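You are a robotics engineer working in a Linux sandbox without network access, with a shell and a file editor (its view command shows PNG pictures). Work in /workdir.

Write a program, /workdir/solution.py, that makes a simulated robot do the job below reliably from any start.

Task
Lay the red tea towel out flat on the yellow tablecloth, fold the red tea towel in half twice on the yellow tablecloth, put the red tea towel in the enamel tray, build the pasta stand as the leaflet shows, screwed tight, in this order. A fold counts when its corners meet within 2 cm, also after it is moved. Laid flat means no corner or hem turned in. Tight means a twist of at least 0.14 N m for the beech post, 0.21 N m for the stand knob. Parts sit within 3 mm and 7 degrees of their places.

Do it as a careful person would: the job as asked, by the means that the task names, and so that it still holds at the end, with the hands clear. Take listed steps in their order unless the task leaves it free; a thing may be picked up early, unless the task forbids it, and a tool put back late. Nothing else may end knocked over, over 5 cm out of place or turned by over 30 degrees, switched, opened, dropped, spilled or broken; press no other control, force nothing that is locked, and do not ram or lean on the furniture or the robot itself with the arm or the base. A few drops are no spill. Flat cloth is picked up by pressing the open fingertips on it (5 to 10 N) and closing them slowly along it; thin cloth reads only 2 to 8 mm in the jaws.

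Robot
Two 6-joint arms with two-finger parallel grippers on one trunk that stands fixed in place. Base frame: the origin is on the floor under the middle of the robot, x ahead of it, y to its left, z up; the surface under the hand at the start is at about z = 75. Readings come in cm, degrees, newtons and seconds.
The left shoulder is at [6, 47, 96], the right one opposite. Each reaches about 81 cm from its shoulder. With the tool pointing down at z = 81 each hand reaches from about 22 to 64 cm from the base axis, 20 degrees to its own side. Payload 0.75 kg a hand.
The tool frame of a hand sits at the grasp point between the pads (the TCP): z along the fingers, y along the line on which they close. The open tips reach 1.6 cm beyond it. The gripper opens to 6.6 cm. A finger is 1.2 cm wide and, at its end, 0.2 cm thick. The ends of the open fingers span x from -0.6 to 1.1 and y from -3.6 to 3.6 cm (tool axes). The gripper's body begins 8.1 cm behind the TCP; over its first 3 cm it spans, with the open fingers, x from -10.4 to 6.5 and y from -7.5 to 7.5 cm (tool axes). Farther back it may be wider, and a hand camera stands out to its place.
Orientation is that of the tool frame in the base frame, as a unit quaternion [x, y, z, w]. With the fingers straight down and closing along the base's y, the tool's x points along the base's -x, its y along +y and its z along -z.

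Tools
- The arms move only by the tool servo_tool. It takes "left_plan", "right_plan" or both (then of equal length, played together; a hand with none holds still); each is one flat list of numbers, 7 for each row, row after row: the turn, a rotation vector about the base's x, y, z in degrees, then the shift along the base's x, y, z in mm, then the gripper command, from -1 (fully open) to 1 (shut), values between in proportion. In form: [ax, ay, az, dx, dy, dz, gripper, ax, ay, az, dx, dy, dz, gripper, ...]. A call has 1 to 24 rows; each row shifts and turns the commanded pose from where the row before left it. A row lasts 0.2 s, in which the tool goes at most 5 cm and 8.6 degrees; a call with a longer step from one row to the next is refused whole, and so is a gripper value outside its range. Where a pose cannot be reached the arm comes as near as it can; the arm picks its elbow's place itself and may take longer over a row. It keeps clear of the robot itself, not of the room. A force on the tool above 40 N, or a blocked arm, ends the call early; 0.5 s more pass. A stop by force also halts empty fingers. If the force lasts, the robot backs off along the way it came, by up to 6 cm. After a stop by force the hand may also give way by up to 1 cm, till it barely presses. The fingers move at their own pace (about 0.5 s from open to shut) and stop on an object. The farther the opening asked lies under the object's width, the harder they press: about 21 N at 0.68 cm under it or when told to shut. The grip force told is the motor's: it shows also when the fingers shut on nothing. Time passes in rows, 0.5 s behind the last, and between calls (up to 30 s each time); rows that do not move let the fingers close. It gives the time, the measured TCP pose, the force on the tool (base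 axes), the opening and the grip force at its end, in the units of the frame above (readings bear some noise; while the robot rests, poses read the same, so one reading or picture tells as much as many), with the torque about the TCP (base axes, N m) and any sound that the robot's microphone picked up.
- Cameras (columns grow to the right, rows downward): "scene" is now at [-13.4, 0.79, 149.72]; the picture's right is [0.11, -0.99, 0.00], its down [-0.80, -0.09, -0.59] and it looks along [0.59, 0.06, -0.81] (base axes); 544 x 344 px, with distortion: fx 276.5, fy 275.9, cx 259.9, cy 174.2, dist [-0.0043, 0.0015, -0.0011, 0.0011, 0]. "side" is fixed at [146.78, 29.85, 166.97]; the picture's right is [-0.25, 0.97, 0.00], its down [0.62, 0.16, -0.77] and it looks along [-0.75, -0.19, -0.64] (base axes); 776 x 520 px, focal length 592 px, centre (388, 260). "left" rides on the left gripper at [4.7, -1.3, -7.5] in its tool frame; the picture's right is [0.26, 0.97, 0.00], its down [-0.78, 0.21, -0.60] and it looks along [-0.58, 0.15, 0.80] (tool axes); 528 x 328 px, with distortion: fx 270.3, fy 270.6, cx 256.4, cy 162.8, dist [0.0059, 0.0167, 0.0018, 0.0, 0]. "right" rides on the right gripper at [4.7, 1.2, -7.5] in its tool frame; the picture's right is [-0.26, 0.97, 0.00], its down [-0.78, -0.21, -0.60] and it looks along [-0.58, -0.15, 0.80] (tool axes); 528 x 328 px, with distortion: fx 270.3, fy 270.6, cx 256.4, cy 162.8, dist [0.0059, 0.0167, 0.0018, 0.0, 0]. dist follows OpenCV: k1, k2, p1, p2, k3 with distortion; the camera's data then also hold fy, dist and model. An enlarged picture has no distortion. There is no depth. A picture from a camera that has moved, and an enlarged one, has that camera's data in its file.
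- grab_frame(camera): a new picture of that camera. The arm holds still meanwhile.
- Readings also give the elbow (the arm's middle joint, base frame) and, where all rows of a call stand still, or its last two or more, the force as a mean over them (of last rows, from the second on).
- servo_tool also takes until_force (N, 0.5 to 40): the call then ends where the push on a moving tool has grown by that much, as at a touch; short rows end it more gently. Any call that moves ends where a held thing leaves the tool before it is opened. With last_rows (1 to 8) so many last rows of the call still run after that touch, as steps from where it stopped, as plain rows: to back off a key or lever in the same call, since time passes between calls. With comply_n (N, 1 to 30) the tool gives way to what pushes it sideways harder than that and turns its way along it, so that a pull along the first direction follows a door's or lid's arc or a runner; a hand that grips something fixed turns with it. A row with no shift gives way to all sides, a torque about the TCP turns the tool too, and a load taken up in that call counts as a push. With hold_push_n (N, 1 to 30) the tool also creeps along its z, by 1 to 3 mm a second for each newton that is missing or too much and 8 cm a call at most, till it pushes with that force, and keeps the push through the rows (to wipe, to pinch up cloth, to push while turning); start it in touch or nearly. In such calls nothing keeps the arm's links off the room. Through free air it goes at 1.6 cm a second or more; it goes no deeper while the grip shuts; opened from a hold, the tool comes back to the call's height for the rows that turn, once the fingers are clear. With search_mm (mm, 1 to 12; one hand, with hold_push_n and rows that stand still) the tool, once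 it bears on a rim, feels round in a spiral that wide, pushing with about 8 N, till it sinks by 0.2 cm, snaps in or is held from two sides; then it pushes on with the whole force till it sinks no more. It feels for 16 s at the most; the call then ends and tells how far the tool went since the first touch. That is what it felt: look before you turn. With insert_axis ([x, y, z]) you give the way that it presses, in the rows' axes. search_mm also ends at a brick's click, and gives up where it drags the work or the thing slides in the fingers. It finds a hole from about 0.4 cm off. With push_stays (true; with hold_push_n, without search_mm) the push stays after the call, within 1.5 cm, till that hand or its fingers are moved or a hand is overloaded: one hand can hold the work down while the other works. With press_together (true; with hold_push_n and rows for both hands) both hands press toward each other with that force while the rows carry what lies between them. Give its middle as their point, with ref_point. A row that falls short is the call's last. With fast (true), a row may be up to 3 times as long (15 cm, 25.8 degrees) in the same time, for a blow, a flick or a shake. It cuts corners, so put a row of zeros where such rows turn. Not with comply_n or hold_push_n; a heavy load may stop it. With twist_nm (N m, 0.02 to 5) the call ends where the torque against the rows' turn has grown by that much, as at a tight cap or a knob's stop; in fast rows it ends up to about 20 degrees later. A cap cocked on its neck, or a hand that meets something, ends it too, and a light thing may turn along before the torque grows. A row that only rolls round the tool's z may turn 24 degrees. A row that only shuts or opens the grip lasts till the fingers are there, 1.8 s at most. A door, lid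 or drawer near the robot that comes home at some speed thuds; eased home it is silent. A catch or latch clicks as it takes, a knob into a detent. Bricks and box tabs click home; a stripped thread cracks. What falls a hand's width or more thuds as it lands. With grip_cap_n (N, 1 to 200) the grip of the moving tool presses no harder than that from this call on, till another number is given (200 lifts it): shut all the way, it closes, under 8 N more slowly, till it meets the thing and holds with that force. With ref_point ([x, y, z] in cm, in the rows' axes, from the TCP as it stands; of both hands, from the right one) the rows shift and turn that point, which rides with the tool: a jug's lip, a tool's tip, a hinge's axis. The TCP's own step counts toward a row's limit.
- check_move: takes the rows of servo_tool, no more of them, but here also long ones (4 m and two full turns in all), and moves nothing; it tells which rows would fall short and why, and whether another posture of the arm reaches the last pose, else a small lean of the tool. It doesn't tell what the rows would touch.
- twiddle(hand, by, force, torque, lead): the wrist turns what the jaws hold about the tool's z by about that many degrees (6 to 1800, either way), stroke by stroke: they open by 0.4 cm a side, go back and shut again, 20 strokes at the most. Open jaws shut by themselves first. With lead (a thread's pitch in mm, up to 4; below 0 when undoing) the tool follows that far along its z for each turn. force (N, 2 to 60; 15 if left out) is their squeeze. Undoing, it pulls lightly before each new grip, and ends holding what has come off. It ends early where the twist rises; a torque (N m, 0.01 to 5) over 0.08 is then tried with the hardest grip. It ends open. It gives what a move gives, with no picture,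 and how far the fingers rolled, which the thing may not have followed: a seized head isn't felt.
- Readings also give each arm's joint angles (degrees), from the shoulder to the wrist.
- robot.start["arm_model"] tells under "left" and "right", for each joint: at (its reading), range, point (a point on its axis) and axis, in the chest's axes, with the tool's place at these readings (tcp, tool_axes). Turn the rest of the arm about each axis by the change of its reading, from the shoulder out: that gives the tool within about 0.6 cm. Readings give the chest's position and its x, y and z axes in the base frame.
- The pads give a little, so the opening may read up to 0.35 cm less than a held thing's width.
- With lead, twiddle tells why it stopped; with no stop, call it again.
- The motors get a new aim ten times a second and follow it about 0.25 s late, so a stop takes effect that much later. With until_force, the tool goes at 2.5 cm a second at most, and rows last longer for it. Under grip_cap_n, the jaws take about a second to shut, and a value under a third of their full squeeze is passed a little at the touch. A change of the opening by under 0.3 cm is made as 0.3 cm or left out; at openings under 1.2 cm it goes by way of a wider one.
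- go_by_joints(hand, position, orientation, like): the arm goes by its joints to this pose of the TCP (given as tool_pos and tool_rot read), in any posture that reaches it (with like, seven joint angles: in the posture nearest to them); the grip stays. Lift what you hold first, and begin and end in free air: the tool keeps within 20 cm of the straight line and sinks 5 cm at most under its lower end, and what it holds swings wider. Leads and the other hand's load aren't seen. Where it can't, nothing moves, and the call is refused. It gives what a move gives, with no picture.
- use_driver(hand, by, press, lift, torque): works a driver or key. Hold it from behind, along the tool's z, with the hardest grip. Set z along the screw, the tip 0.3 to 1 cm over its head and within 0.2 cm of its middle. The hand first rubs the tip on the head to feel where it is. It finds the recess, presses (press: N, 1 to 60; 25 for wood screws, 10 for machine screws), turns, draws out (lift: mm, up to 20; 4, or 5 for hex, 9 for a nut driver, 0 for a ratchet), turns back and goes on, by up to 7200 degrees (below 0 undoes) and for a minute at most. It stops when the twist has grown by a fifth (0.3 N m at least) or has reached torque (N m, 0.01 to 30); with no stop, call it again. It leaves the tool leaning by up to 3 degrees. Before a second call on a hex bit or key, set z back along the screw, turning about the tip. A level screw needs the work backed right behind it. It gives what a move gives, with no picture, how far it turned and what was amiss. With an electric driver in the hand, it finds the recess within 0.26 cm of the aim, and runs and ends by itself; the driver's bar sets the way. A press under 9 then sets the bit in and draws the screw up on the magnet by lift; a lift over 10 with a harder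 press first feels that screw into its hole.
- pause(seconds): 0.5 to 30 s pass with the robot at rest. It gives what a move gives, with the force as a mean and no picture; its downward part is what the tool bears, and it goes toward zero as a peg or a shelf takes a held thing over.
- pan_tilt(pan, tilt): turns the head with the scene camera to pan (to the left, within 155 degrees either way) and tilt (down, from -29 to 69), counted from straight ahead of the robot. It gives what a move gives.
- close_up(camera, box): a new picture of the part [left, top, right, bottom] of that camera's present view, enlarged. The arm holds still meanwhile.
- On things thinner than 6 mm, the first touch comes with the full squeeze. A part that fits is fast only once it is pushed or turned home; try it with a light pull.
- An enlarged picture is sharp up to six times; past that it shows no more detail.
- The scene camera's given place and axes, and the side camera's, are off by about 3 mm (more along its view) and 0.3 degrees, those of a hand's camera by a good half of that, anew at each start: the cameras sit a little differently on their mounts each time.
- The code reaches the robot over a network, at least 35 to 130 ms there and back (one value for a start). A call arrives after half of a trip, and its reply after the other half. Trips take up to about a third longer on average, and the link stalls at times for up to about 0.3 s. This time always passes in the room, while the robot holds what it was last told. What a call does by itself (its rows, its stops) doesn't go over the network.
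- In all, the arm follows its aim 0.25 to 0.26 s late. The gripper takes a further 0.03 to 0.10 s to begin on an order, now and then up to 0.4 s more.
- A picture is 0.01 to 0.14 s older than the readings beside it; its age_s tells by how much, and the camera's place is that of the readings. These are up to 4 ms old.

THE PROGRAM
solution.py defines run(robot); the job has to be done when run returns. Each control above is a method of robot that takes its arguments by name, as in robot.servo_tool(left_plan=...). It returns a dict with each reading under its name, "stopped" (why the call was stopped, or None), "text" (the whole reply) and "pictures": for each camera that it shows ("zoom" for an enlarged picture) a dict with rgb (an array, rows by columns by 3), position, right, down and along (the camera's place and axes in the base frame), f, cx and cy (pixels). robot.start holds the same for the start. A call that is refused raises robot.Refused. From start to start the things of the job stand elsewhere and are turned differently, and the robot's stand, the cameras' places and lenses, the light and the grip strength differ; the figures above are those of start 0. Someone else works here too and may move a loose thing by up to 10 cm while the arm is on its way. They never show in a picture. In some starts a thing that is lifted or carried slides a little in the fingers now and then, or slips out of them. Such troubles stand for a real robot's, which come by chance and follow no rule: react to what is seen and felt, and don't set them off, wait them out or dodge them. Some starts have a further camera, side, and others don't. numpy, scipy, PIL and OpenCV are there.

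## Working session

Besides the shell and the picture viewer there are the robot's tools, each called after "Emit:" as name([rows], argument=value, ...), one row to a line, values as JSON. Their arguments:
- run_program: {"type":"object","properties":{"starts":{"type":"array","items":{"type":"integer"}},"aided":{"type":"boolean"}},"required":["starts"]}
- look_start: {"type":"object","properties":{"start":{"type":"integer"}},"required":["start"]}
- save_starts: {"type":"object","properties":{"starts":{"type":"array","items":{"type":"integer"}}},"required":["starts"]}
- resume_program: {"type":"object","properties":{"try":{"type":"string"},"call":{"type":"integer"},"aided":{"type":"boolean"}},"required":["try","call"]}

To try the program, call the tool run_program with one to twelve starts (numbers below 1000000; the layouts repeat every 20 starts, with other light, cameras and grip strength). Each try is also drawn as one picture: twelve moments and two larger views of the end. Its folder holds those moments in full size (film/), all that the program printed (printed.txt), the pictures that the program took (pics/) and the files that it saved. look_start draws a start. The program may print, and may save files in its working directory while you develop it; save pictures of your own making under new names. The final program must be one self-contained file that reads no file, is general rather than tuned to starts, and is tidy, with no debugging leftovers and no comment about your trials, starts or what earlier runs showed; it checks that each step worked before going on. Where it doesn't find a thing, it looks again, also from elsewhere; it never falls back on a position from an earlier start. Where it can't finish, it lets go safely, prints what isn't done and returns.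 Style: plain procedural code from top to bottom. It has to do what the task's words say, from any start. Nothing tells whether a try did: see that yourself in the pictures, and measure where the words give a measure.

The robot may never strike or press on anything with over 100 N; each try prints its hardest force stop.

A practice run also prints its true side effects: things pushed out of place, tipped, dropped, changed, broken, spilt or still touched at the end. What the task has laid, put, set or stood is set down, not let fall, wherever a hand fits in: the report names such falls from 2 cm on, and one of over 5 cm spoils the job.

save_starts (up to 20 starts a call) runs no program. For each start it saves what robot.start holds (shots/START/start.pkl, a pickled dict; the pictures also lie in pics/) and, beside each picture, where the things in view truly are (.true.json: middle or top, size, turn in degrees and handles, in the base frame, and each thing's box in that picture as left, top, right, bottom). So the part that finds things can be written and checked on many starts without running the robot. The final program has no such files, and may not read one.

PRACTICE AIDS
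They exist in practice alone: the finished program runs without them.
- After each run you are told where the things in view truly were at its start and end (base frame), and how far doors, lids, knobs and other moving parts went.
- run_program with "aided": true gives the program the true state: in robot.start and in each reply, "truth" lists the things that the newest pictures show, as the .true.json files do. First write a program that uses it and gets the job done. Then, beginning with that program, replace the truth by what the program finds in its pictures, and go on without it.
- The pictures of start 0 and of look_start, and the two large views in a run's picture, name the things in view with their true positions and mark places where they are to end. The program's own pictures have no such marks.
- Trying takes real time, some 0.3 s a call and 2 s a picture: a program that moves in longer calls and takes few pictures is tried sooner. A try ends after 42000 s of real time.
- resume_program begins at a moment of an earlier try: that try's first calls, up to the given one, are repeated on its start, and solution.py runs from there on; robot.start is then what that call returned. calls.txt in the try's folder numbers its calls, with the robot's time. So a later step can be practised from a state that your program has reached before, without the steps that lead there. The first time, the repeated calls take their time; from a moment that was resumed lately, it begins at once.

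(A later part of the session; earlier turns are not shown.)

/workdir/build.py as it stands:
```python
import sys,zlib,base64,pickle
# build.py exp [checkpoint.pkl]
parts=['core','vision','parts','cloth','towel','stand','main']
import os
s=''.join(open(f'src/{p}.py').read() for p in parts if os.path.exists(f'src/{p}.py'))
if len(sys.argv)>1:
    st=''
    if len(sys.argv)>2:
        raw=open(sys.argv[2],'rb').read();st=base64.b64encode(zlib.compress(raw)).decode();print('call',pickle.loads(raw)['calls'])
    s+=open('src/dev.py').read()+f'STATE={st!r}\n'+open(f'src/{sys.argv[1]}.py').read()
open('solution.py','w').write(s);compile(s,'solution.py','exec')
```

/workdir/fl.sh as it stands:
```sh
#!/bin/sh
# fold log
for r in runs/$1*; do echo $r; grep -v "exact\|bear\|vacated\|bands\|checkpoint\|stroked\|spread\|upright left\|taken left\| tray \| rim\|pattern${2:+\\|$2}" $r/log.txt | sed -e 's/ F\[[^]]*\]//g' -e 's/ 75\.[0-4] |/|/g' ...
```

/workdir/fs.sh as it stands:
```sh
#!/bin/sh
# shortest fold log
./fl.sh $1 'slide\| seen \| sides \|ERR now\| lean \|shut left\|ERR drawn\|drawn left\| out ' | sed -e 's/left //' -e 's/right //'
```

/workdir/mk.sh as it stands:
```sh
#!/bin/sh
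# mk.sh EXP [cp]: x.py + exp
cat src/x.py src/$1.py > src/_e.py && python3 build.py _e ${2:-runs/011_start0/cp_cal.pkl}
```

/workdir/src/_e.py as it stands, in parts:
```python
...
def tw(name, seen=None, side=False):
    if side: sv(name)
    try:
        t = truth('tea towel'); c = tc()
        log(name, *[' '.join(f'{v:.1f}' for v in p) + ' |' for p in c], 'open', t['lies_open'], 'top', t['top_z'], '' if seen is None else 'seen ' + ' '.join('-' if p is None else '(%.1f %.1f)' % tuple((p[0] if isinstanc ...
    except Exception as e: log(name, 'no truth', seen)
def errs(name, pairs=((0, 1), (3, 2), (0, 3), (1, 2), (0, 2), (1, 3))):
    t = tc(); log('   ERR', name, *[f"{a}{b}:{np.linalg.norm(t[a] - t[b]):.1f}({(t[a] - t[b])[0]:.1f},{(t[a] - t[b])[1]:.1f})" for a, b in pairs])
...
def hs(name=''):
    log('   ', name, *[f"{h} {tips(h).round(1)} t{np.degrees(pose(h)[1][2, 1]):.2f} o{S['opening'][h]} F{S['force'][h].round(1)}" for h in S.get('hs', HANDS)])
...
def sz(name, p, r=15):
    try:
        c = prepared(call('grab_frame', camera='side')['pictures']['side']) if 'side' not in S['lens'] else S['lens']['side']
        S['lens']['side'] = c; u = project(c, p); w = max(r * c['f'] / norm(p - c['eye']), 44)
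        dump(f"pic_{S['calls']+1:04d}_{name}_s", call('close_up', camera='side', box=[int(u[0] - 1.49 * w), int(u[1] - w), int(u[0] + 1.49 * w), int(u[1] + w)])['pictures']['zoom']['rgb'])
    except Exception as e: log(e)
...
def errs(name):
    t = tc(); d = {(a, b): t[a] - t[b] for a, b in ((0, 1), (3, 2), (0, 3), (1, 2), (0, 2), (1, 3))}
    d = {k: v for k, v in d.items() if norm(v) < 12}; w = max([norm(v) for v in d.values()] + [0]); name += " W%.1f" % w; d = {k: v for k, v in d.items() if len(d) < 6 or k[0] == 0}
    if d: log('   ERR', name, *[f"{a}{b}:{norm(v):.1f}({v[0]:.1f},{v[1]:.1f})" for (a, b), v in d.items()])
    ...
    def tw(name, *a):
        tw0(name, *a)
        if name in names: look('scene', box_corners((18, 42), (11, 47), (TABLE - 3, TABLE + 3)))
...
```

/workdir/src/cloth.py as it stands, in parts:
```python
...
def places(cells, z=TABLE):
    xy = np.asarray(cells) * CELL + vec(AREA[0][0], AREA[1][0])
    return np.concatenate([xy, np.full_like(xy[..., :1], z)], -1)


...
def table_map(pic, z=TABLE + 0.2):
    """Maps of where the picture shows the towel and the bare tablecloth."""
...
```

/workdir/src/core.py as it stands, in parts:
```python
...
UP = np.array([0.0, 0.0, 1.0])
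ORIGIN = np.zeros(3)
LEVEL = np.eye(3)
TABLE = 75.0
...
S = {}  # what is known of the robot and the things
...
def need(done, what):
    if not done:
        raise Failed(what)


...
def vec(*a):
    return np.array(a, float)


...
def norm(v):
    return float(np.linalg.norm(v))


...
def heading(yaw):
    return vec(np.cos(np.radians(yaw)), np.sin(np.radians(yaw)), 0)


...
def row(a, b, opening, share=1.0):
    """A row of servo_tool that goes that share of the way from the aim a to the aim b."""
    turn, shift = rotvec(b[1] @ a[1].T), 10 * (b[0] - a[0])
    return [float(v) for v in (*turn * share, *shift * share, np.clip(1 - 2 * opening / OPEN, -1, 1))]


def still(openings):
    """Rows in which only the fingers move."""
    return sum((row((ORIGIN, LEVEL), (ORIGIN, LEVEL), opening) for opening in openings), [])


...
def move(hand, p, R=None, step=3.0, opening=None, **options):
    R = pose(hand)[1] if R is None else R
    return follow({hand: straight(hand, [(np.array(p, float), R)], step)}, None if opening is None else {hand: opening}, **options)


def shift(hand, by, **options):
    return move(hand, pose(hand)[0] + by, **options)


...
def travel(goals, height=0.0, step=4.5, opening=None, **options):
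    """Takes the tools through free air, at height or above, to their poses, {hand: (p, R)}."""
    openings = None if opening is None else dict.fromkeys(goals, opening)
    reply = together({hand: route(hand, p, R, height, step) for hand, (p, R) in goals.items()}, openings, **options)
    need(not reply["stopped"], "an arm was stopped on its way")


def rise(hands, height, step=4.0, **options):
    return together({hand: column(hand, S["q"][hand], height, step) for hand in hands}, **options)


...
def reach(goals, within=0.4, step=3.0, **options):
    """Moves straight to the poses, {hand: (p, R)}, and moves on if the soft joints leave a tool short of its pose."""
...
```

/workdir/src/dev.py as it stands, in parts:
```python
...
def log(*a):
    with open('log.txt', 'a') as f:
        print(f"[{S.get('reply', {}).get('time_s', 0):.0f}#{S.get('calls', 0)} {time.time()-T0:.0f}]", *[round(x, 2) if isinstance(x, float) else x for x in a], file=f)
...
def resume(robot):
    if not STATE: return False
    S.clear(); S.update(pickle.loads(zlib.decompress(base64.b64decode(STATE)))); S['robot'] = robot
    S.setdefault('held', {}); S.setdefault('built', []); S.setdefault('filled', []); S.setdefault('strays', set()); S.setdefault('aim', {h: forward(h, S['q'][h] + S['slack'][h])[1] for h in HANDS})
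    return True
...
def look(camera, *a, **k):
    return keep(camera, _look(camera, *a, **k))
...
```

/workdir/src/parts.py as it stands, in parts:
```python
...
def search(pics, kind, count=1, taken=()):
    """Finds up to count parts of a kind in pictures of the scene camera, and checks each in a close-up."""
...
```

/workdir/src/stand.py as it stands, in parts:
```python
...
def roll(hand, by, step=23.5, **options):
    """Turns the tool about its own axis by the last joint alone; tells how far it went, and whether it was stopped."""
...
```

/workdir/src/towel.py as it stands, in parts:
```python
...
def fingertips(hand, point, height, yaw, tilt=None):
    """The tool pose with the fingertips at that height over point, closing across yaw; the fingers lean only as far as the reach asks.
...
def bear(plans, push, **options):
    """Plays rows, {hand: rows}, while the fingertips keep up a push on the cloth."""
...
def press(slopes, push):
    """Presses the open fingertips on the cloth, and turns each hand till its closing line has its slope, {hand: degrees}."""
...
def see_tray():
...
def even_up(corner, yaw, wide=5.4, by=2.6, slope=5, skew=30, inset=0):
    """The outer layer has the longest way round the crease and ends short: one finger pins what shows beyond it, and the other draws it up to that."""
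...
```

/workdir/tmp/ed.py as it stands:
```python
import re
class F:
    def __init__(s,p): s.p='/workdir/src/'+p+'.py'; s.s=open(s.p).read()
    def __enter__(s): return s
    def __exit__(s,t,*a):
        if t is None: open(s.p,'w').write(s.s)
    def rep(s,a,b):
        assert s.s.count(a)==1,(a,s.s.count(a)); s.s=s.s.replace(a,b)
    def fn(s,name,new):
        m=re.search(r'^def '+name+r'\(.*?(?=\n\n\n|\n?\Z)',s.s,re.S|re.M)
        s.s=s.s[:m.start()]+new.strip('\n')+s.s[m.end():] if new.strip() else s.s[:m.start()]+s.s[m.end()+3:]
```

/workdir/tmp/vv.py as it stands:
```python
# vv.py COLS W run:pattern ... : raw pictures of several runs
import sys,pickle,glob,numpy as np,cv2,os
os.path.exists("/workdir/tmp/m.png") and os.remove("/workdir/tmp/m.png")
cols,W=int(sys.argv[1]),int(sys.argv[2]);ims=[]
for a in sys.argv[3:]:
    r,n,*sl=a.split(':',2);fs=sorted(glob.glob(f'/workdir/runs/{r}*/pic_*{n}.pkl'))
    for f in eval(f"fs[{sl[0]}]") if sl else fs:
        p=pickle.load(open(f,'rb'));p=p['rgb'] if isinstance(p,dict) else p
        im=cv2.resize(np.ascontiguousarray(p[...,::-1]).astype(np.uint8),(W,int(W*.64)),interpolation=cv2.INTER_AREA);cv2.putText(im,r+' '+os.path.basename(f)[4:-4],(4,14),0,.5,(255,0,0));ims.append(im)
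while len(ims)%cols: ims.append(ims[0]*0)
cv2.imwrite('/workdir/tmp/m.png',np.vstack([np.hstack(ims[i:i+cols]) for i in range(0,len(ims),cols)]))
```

Emit:
resume_program(try="139_start3", call=272, aided=true)

```text
start 3: the program ran to its end; ended at 552 s after 50 calls; force stops 0; side effects: towel tray was pushed out of place; picture: runs/144_start3/film.png
truly, at the start (base frame, cm): red tea towel middle [46.3, 26.5, 75.9], its own corners [[29.9, 33.9, 75.1], [28.1, 20.8, 75.1], [63.4, 20.1, 75.1], [61.7, 34.9, 75.1]], 51% lying open; yellow tablecloth top [58.6, 16.1, 75.0], turned -90.0 degrees; towel tray top [41.3, 52.3, 75.4], turned -93.0 degrees; marble foot middle [50.1, 3.1, 77.6], turned -90.0 degrees; walnut hub middle [34.6, 5.1, 77.0], turned -90.0 degrees; brass washer middle [49.1, -12.9, 76.9], turned -90.0 degrees; drying rod middle [36.1, -2.4, 77.1], turned -90.0 degrees; drying rod middle [36.1, -6.2, 77.1], turned -90.0 degrees; drying rod middle [36.1, -10.0, 77.1], turned -90.0 degrees; drying rod middle [36.1, -13.8, 77.1], turned -90.0 degrees; drying rod middle [36.1, -17.6, 77.1], turned -90.0 degrees; drying rod middle [36.1, -21.4, 77.1], turned -90.0 degrees; drying rod middle [36.1, -25.2, 77.1], turned -90.0 degrees; drying rod middle [36.1, -29.0, 77.1], turned -90.0 degrees; beech post middle [55.6, -17.8, 77.7], turned 0.0 degrees; stand knob middle [49.1, -20.9, 77.4], turned -90.0 degrees
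truly, at the end (base frame, cm): red tea towel middle [51.9, 26.3, 75.9], its own corners [[45.8, 35.6, 76.2], [45.9, 35.4, 75.5], [46.3, 35.6, 75.6], [44.7, 34.8, 75.8]], 26% lying open; yellow tablecloth top [58.6, 16.1, 75.0], turned -90.0 degrees; towel tray top [51.8, 26.6, 75.4], turned 2.0 degrees; marble foot middle [50.1, 3.1, 77.6], turned -90.0 degrees; walnut hub middle [37.7, 4.6, 77.0], turned -91.0 degrees; brass washer middle [49.1, -12.9, 76.9], turned -90.0 degrees; drying rod middle [36.1, -2.4, 77.1], turned -90.0 degrees; drying rod middle [36.1, -6.2, 77.1], turned -90.0 degrees; drying rod middle [36.1, -10.0, 77.1], turned -90.0 degrees; drying rod middle [36.1, -13.8, 77.1], turned -90.0 degrees; drying rod middle [36.1, -17.6, 77.1], turned -90.0 degrees; drying rod middle [36.1, -21.4, 77.1], turned -90.0 degrees; drying rod middle [36.1, -25.2, 77.1], turned -90.0 degrees; drying rod middle [36.1, -29.0, 77.1], turned -90.0 degrees; beech post middle [55.6, -17.8, 77.7], turned 0.0 degrees; stand knob middle [49.1, -20.9, 77.4], turned -90.0 degrees
```

```bash
cd /workdir && ./fs.sh 144 | tail -n +12 | grep -v 'guess\| pushed' | cut -c1-150; python3 tmp/vv.py 4 400 144:left 144:_s
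```

```text
#283 ERR CARRIED W2.1 01:0.5(-0.4,-0.2,-0.2) 03:0.7(0.3,-0.2,-0.6) 02:1.7(1.6,0.5,-0.3)
#285 ERR PUSHED W2.0 01:0.5(-0.4,-0.2,-0.1) 03:0.6(0.0,-0.2,-0.6) 02:1.6(1.4,0.6,-0.4)
#289 in 46.6 35.6 75.5|47.0 35.9 75.6|45.1 35.0 75.9|46.6 35.9 76.1| 
#289 ERR IN W2.1 01:0.5(-0.4,-0.2,-0.1) 03:0.6(0.0,-0.2,-0.6) 02:1.7(1.5,0.6,-0.4)
#291 [11.44 10.07 0. ]
#294 corner [44.72 35.33 75.4 ]
#294 ERR BEFORE W2.1 01:0.5(-0.4,-0.2,-0.1) 03:0.6(0.0,-0.2,-0.6) 02:1.7(1.5,0.6,-0.4)
#294 before 46.6 35.6 75.5|47.0 35.9 75.6|45.1 35.0 75.9|46.6 35.9 76.1| 
#299 pressed [48. 31.4 75.7] o5.43
#299 ERR PRESSED W2.1 01:0.5(-0.4,-0.2,-0.1) 03:0.5(0.0,-0.2,-0.5) 02:1.6(1.5,0.6,-0.1)
#300 pinched [47.3 30.9 75.6] o2.79
#300 ERR JOGGED W2.1 01:0.6(-0.5,-0.3,-0.2) 03:1.1(0.8,0.4,-0.6) 02:1.6(1.4,0.6,-0.3)
#304 corner [44.75 35.36 75.4 ]
#304 ERR BEFORE W2.0 01:0.6(-0.5,-0.3,-0.1) 03:0.8(0.1,-0.2,-0.8) 02:1.5(1.3,0.6,-0.3)
#304 before 46.5 35.6 75.5|47.0 36.0 75.6|45.2 35.0 75.8|46.4 35.9 76.3| 
#308 pressed [47.8 31.4 75.7] o5.43
#308 ERR PRESSED W2.0 01:0.5(-0.4,-0.2,-0.3) 03:0.8(0.1,-0.1,-0.8) 02:1.6(1.4,0.6,-0.3)
#309 pinched [47.2 30.9 75.6] o2.79
#309 ERR JOGGED W2.1 01:0.5(-0.4,-0.2,-0.3) 03:2.1(0.7,0.7,-1.8) 02:1.6(1.4,0.7,-0.4)
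#313 corner [44.71 35.35 75.4 ]
#313 ERR BEFORE W2.0 01:0.5(-0.5,-0.2,-0.1) 03:0.8(0.2,-0.2,-0.7) 02:1.5(1.3,0.6,-0.3)
#313 before 46.3 35.5 75.5|46.8 35.8 75.6|45.0 35.0 75.8|46.1 35.8 76.2| 
#316 pressed [47.9 31.5 75.7] o5.43
#316 ERR PRESSED W2.0 01:0.6(-0.5,-0.2,-0.3) 03:0.8(0.2,-0.2,-0.8) 02:1.5(1.3,0.6,-0.4)
#317 pinched [47.2 31. 75.6] o2.82
#317 ERR JOGGED W1.9 01:0.5(-0.4,-0.3,-0.2) 03:0.9(0.6,0.0,-0.7) 02:1.5(1.3,0.6,-0.4)
#321 ERR END W1.8 01:0.5(-0.4,-0.2,-0.1) 03:0.7(0.1,-0.2,-0.7) 02:1.4(1.2,0.6,-0.3)
```

View /workdir/tmp/m.png

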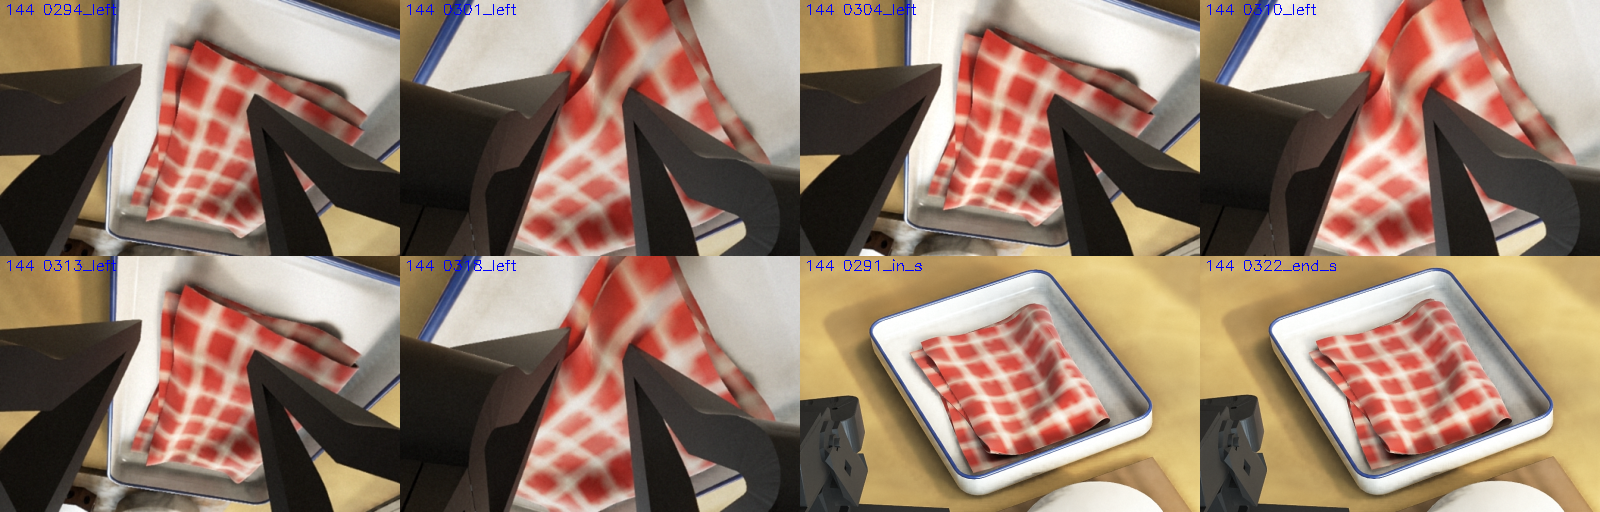

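```bash
cd /workdir && cat > tmp/f2.py <<'E'
import glob,re,sys,numpy as np
np.set_printoptions(precision=1,suppress=True,linewidth=200)
lo=int(sys.argv[1]) if len(sys.argv)>1 else 70
for d in sorted(glob.glob('/workdir/runs/*')):
    n=int(d.split('/')[-1][:3])
    if n<lo: continue
    try: L=open(d+'/log.txt').read().split('\n')
    except: continue
    last=None;k=0
    for l in L:
        m=re.search(r'#(\d+) \d+\] (seen|in) ((?:[-\d.]+ [-\d.]+ [-\d.]+ \| ){4})open ([\d.]+) top ([\d.]+)(.*)',l)
        if not m: continue
        c=np.array(m.group(3).replace('|','').split(),float).reshape(4,3)
        D=np.linalg.norm(c[:,None]-c[None],axis=2)
        if D.max()>5 or c[:,2].min()<74.5: continue
        e=c[0]-c[1:]
        if last is not None and abs(e-last).max()<0.35: continue
        last=e;k+=1
        if k>3: break
        s=np.array(re.findall(r'\(([-\d.]+) ([-\d.]+)\)',m.group(6)),float)
        print(n,m.group(1),m.group(2),'W%.1f'%D.max(),'x',e[:,0],'y',e[:,1],'z',-e[:,2],'top',m.group(5),np.linalg.norm(s-np.roll(s,-1,0),axis=1) if len(s) else '')
E
python3 tmp/f2.py 95 | awk '$1<=120 || ($1>=129 && $1<=133)'
```

```text
97 232 seen W2.0 x [ 0.  -0.9 -0.1] y [ 0.6  0.2 -1.2] z [-0.2  0.6  0.7] top 77.4 [12.4 19.  14.2 18.5]
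102 223 seen W3.1 x [-0.3 -0.7 -2.4] y [ 0.5  1.  -0.2] z [0.6 0.8 2. ] top 78.0 [14.3 18.7 14.3 19.5]
102 233 seen W2.9 x [-0.1 -1.2 -2.3] y [ 0.6  0.6 -0.9] z [0.5 0.8 1.5] top 77.4 [14.2 17.5 14.5 18.3]
102 250 in W4.4 x [0.4 0.3 2. ] y [-1.  -2.  -3.5] z [0.4 0.6 1.7] top 79.4 
118 259 seen W2.5 x [ 0.2  0.2 -1.6] y [0.7 1.6 1.2] z [0.4 0.6 1.5] top 77.4 [12.7 19.  15.  18.3]
118 268 seen W2.3 x [-0.1 -0.1 -1.9] y [0.5 1.6 0.5] z [0.4 0.4 1.2] top 77.4 [15.5 18.9 14.1 18.6]
119 269 seen W2.3 x [-0.1 -0.1 -1.9] y [0.5 1.6 0.5] z [0.4 0.4 1.2] top 77.4 [15.4 19.  14.1 18.4]
119 279 seen W1.7 x [ 0.1  0.1 -0.7] y [0.4 1.4 0.8] z [0.5 0.5 1.3] top 77.4 [15.5 18.9 13.3 18. ]
119 300 in W4.5 x [ 0.4 -0.3  2.1] y [ 1.6  1.1 -2.6] z [0.1 0.5 0.3] top 78.6 
129 245 seen W4.9 x [0.  4.8 3.3] y [0.  0.5 1.4] z [0.4 0.7 0.2] top 77.9 [12.4 18.5 17.5 18.2]
129 254 seen W4.8 x [-0.1  4.5  2.9] y [-0.1  1.4  1.1] z [0.3 0.6 0.3] top 77.7 [12.4 17.3 17.5 19. ]
132 256 seen W2.2 x [-0.1  2.   1.1] y [-0.1  0.5  1.4] z [0.3 0.6 0.9] top 78.2 [14.7 17.  14.8 19.6]
132 285 in W2.7 x [-0.9  1.1  0.2] y [-0.3 -0.7 -0.2] z [1.1 1.  2.7] top 79.8 
133 261 seen W2.1 x [ 0.   1.3 -0.7] y [ 0.1 -0.1 -0.3] z [0.2 0.5 1.1] top 77.5 [14.4 18.8 14.5 19.3]
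133 289 in W3.3 x [1.1 1.2 0.1] y [ 1.9  0.2 -0.9] z [-0.  -0.   1.5] top 78.0 
```

```bash
cd /workdir && python3 - <<'E'
import sys; sys.path.append('tmp')
from ed import F
with F('towel') as f:
    f.fn('even_up', '''def even_up(corner, yaw, wide=5.0, by=2.2, slope=5, skew=15, inset=0.1):
    """The outer layer has the longest way round the crease and ends short: one finger pins what shows beyond it, and the other draws it up to that."""
    way, v, floor = heading(yaw + skew), heading(yaw - 90), corner[2] - TABLE
    pin = corner + 4 * v
    travel({"left": fingertips("left", pin + 1 * way, floor + 4, yaw - 90 + skew, 0)}, TABLE + 8, opening=wide)
    red = places(np.argwhere(table_map(look("left"), corner[2] + 0.3)["red"]), corner[2])
    red = red[(np.linalg.norm(red - pin, axis=1) < 8) & (red[:, 0] > S["edge"] + 1)]
    need(len(red) > 100, "the towel's corners are not to be seen")
    pin = pin + (np.percentile((red - pin) @ v, 1.5) + 4) * v
    pin = pin + (np.percentile(((red - pin) @ heading(yaw))[abs((red - pin) @ v) < 1.7], 1.5) + inset) * way
    log('pin', pin, 'centre', pin + (wide / 2 + 0.15) * way); errs('BEFORE'); tw('before')
    for height in (2.5, 0.6):
        reach({"left": fingertips("left", pin + (wide / 2 + 0.15) * way, floor + height, yaw - 90 + skew, -slope)}, 0.3, 1.5)
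    hs('down')
    press({"left": slope}, 6)
    hs('pressed'); errs('PRESSED')
    S["grip"]["left"] = wide - by
    bear({"left": sum((row((ORIGIN, LEVEL), (-by / 8 * way, LEVEL), wide - by * k / 4) for k in range(1, 5)), [])}, 6)
    hs('pinched'); errs('JOGGED'); look('left')
    shift("left", 2.5 * UP + 0.6 * way, rest=0); errs('UP')
''')
E
cat > src/e58.py <<'E'
def pat(point, by=ORIGIN, name=''):
    travel({'left': fingertips('left', point, 3.5, 0)}, TABLE + 7, opening=0)
    move('left', *fingertips('left', point + by, 1.0, 0), step=1.0, rest=0)
    bear({'left': still([0] * 4)}, 3); hs('pat'); errs('PAT ' + name); look('left')
    rise(['left'], TABLE + 7); errs('UP')
def run(robot):
    resume(robot); S['hs'] = ['left']
    middle, yaw = vec(51.1, 26.3, 75), 90
    try:
        pat(vec(45.5, 19.2, 75), vec(0, -0.8, 0), 'near right'); look('left')
        even_up(vec(43.6, 35.5, 75.4), 0)
        pat(vec(53.5, 19.2, 75), vec(0.8, 0, 0), 'far right'); 
        even_up(vec(43.6, 35.5, 75.4), 0)
        see_tray(); errs('END'); sz('end', middle, 13)
    except Failed as e: log('FAILED', e)
E
./mk.sh e58 runs/142_start3/cp_in.pkl
```

```text
call 293
```

Emit:
resume_program(try="142_start3", call=293, aided=true)

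```text
start 3: the program ran to its end; ended at 567 s after 34 calls; force stops 0; side effects: towel tray was pushed out of place; picture: runs/145_start3/film.png
truly, at the start (base frame, cm): red tea towel middle [46.3, 26.5, 75.9], its own corners [[29.9, 33.9, 75.1], [28.1, 20.8, 75.1], [63.4, 20.1, 75.1], [61.7, 34.9, 75.1]], 51% lying open; yellow tablecloth top [58.6, 16.1, 75.0], turned -90.0 degrees; towel tray top [41.3, 52.3, 75.4], turned -93.0 degrees; marble foot middle [50.1, 3.1, 77.6], turned -90.0 degrees; walnut hub middle [34.6, 5.1, 77.0], turned -90.0 degrees; brass washer middle [49.1, -12.9, 76.9], turned -90.0 degrees; drying rod middle [36.1, -2.4, 77.1], turned -90.0 degrees; drying rod middle [36.1, -6.2, 77.1], turned -90.0 degrees; drying rod middle [36.1, -10.0, 77.1], turned -90.0 degrees; drying rod middle [36.1, -13.8, 77.1], turned -90.0 degrees; drying rod middle [36.1, -17.6, 77.1], turned -90.0 degrees; drying rod middle [36.1, -21.4, 77.1], turned -90.0 degrees; drying rod middle [36.1, -25.2, 77.1], turned -90.0 degrees; drying rod middle [36.1, -29.0, 77.1], turned -90.0 degrees; beech post middle [55.6, -17.8, 77.7], turned 0.0 degrees; stand knob middle [49.1, -20.9, 77.4], turned -90.0 degrees
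truly, at the end (base frame, cm): red tea towel middle [49.9, 26.1, 75.9], its own corners [[43.3, 35.5, 76.2], [42.9, 34.3, 75.5], [42.9, 34.1, 75.7], [42.0, 34.4, 75.9]], 27% lying open; yellow tablecloth top [58.6, 16.1, 75.0], turned -90.0 degrees; towel tray top [51.5, 26.7, 75.4], turned 2.0 degrees; marble foot middle [50.1, 3.1, 77.6], turned -90.0 degrees; walnut hub middle [37.7, 4.6, 77.0], turned -91.0 degrees; brass washer middle [49.1, -12.9, 76.9], turned -90.0 degrees; drying rod middle [36.1, -2.4, 77.1], turned -90.0 degrees; drying rod middle [36.1, -6.2, 77.1], turned -90.0 degrees; drying rod middle [36.1, -10.0, 77.1], turned -90.0 degrees; drying rod middle [36.1, -13.8, 77.1], turned -90.0 degrees; drying rod middle [36.1, -17.6, 77.1], turned -90.0 degrees; drying rod middle [36.1, -21.4, 77.1], turned -90.0 degrees; drying rod middle [36.1, -25.2, 77.1], turned -90.0 degrees; drying rod middle [36.1, -29.0, 77.1], turned -90.0 degrees; beech post middle [55.6, -17.8, 77.7], turned 0.0 degrees; stand knob middle [49.1, -20.9, 77.4], turned -90.0 degrees
```

```bash
cd /workdir && ./fs.sh 145 | grep -v 'guess\| pushed' | cut -c1-150; python3 tmp/vv.py 4 400 145:left 145:_s
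```

```text
runs/145_start3
#296 pat [46. 18.1 75.7] o0.0
#296 ERR PAT near W2.4 01:0.2(-0.1,0.1,-0.2) 03:1.7(-1.1,-1.2,-0.6) 02:1.1(1.0,-0.1,-0.4)
#298 ERR UP W2.4 01:0.2(-0.1,0.1,-0.2) 03:1.7(-1.1,-1.2,-0.6) 02:1.1(1.0,-0.1,-0.5)
#301 pin [43.23 31.1 75.4 ] centre [45.79 31.79 75.4 ]
#301 ERR BEFORE W2.4 01:0.2(-0.1,0.1,-0.2) 03:1.7(-1.1,-1.2,-0.6) 02:1.1(1.0,-0.1,-0.5)
#301 before 44.4 34.9 75.5|44.5 34.8 75.7|43.4 35.0 76.0|45.5 36.0 76.1| 
#303 down [45.8 31.7 76. ] o4.98
#305 pressed [45.9 31.6 75.7] o4.92
#305 ERR PRESSED W2.4 01:0.3(-0.1,0.0,-0.3) 03:1.8(-1.1,-1.3,-0.7) 02:1.1(1.0,-0.1,-0.5)
#306 pinched [45.3 31.4 75.5] o2.76
#306 ERR JOGGED W1.9 01:0.3(-0.1,0.1,-0.3) 03:1.9(0.3,-0.7,-1.7) 02:0.9(0.8,-0.1,-0.5)
#308 ERR UP W2.0 01:0.3(0.0,0.2,-0.2) 03:1.6(-0.6,-1.3,-0.6) 02:1.0(0.9,0.0,-0.4)
#311 pat [54.7 18.9 75.7] o0.0
#311 ERR PAT far W2.0 01:0.3(0.1,0.2,-0.2) 03:1.6(-0.6,-1.3,-0.6) 02:1.1(1.0,-0.1,-0.4)
#313 ERR UP W2.0 01:0.3(0.0,0.2,-0.2) 03:1.6(-0.7,-1.3,-0.6) 02:1.0(0.9,-0.1,-0.4)
#315 pin [42.73 30.77 75.4 ] centre [45.29 31.45 75.4 ]
#315 ERR BEFORE W2.0 01:0.3(0.0,0.2,-0.2) 03:1.6(-0.7,-1.3,-0.6) 02:1.0(0.9,-0.1,-0.4)
#315 before 43.9 34.5 75.5|43.9 34.4 75.7|43.0 34.6 75.9|44.6 35.9 76.1| 
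#319 down [45.5 31.4 76.3] o4.92
#321 pressed [45.4 31.5 76.2] o4.95
#321 ERR PRESSED W2.0 01:0.2(0.1,0.1,-0.2) 03:1.6(-0.6,-1.3,-0.6) 02:1.1(1.0,-0.1,-0.4)
#322 pinched [44.5 31.6 75.6] o2.7
#322 ERR JOGGED W1.8 01:0.3(0.0,0.2,-0.2) 03:1.7(-0.3,-1.0,-1.4) 02:1.0(0.9,0.0,-0.5)
#324 ERR UP W1.7 01:0.3(0.0,0.2,-0.2) 03:1.4(-0.4,-1.2,-0.7) 02:1.0(0.9,-0.1,-0.4)
#326 ERR END W1.7 01:0.3(0.0,0.2,-0.2) 03:1.4(-0.4,-1.2,-0.7) 02:1.0(0.9,-0.1,-0.4)
```

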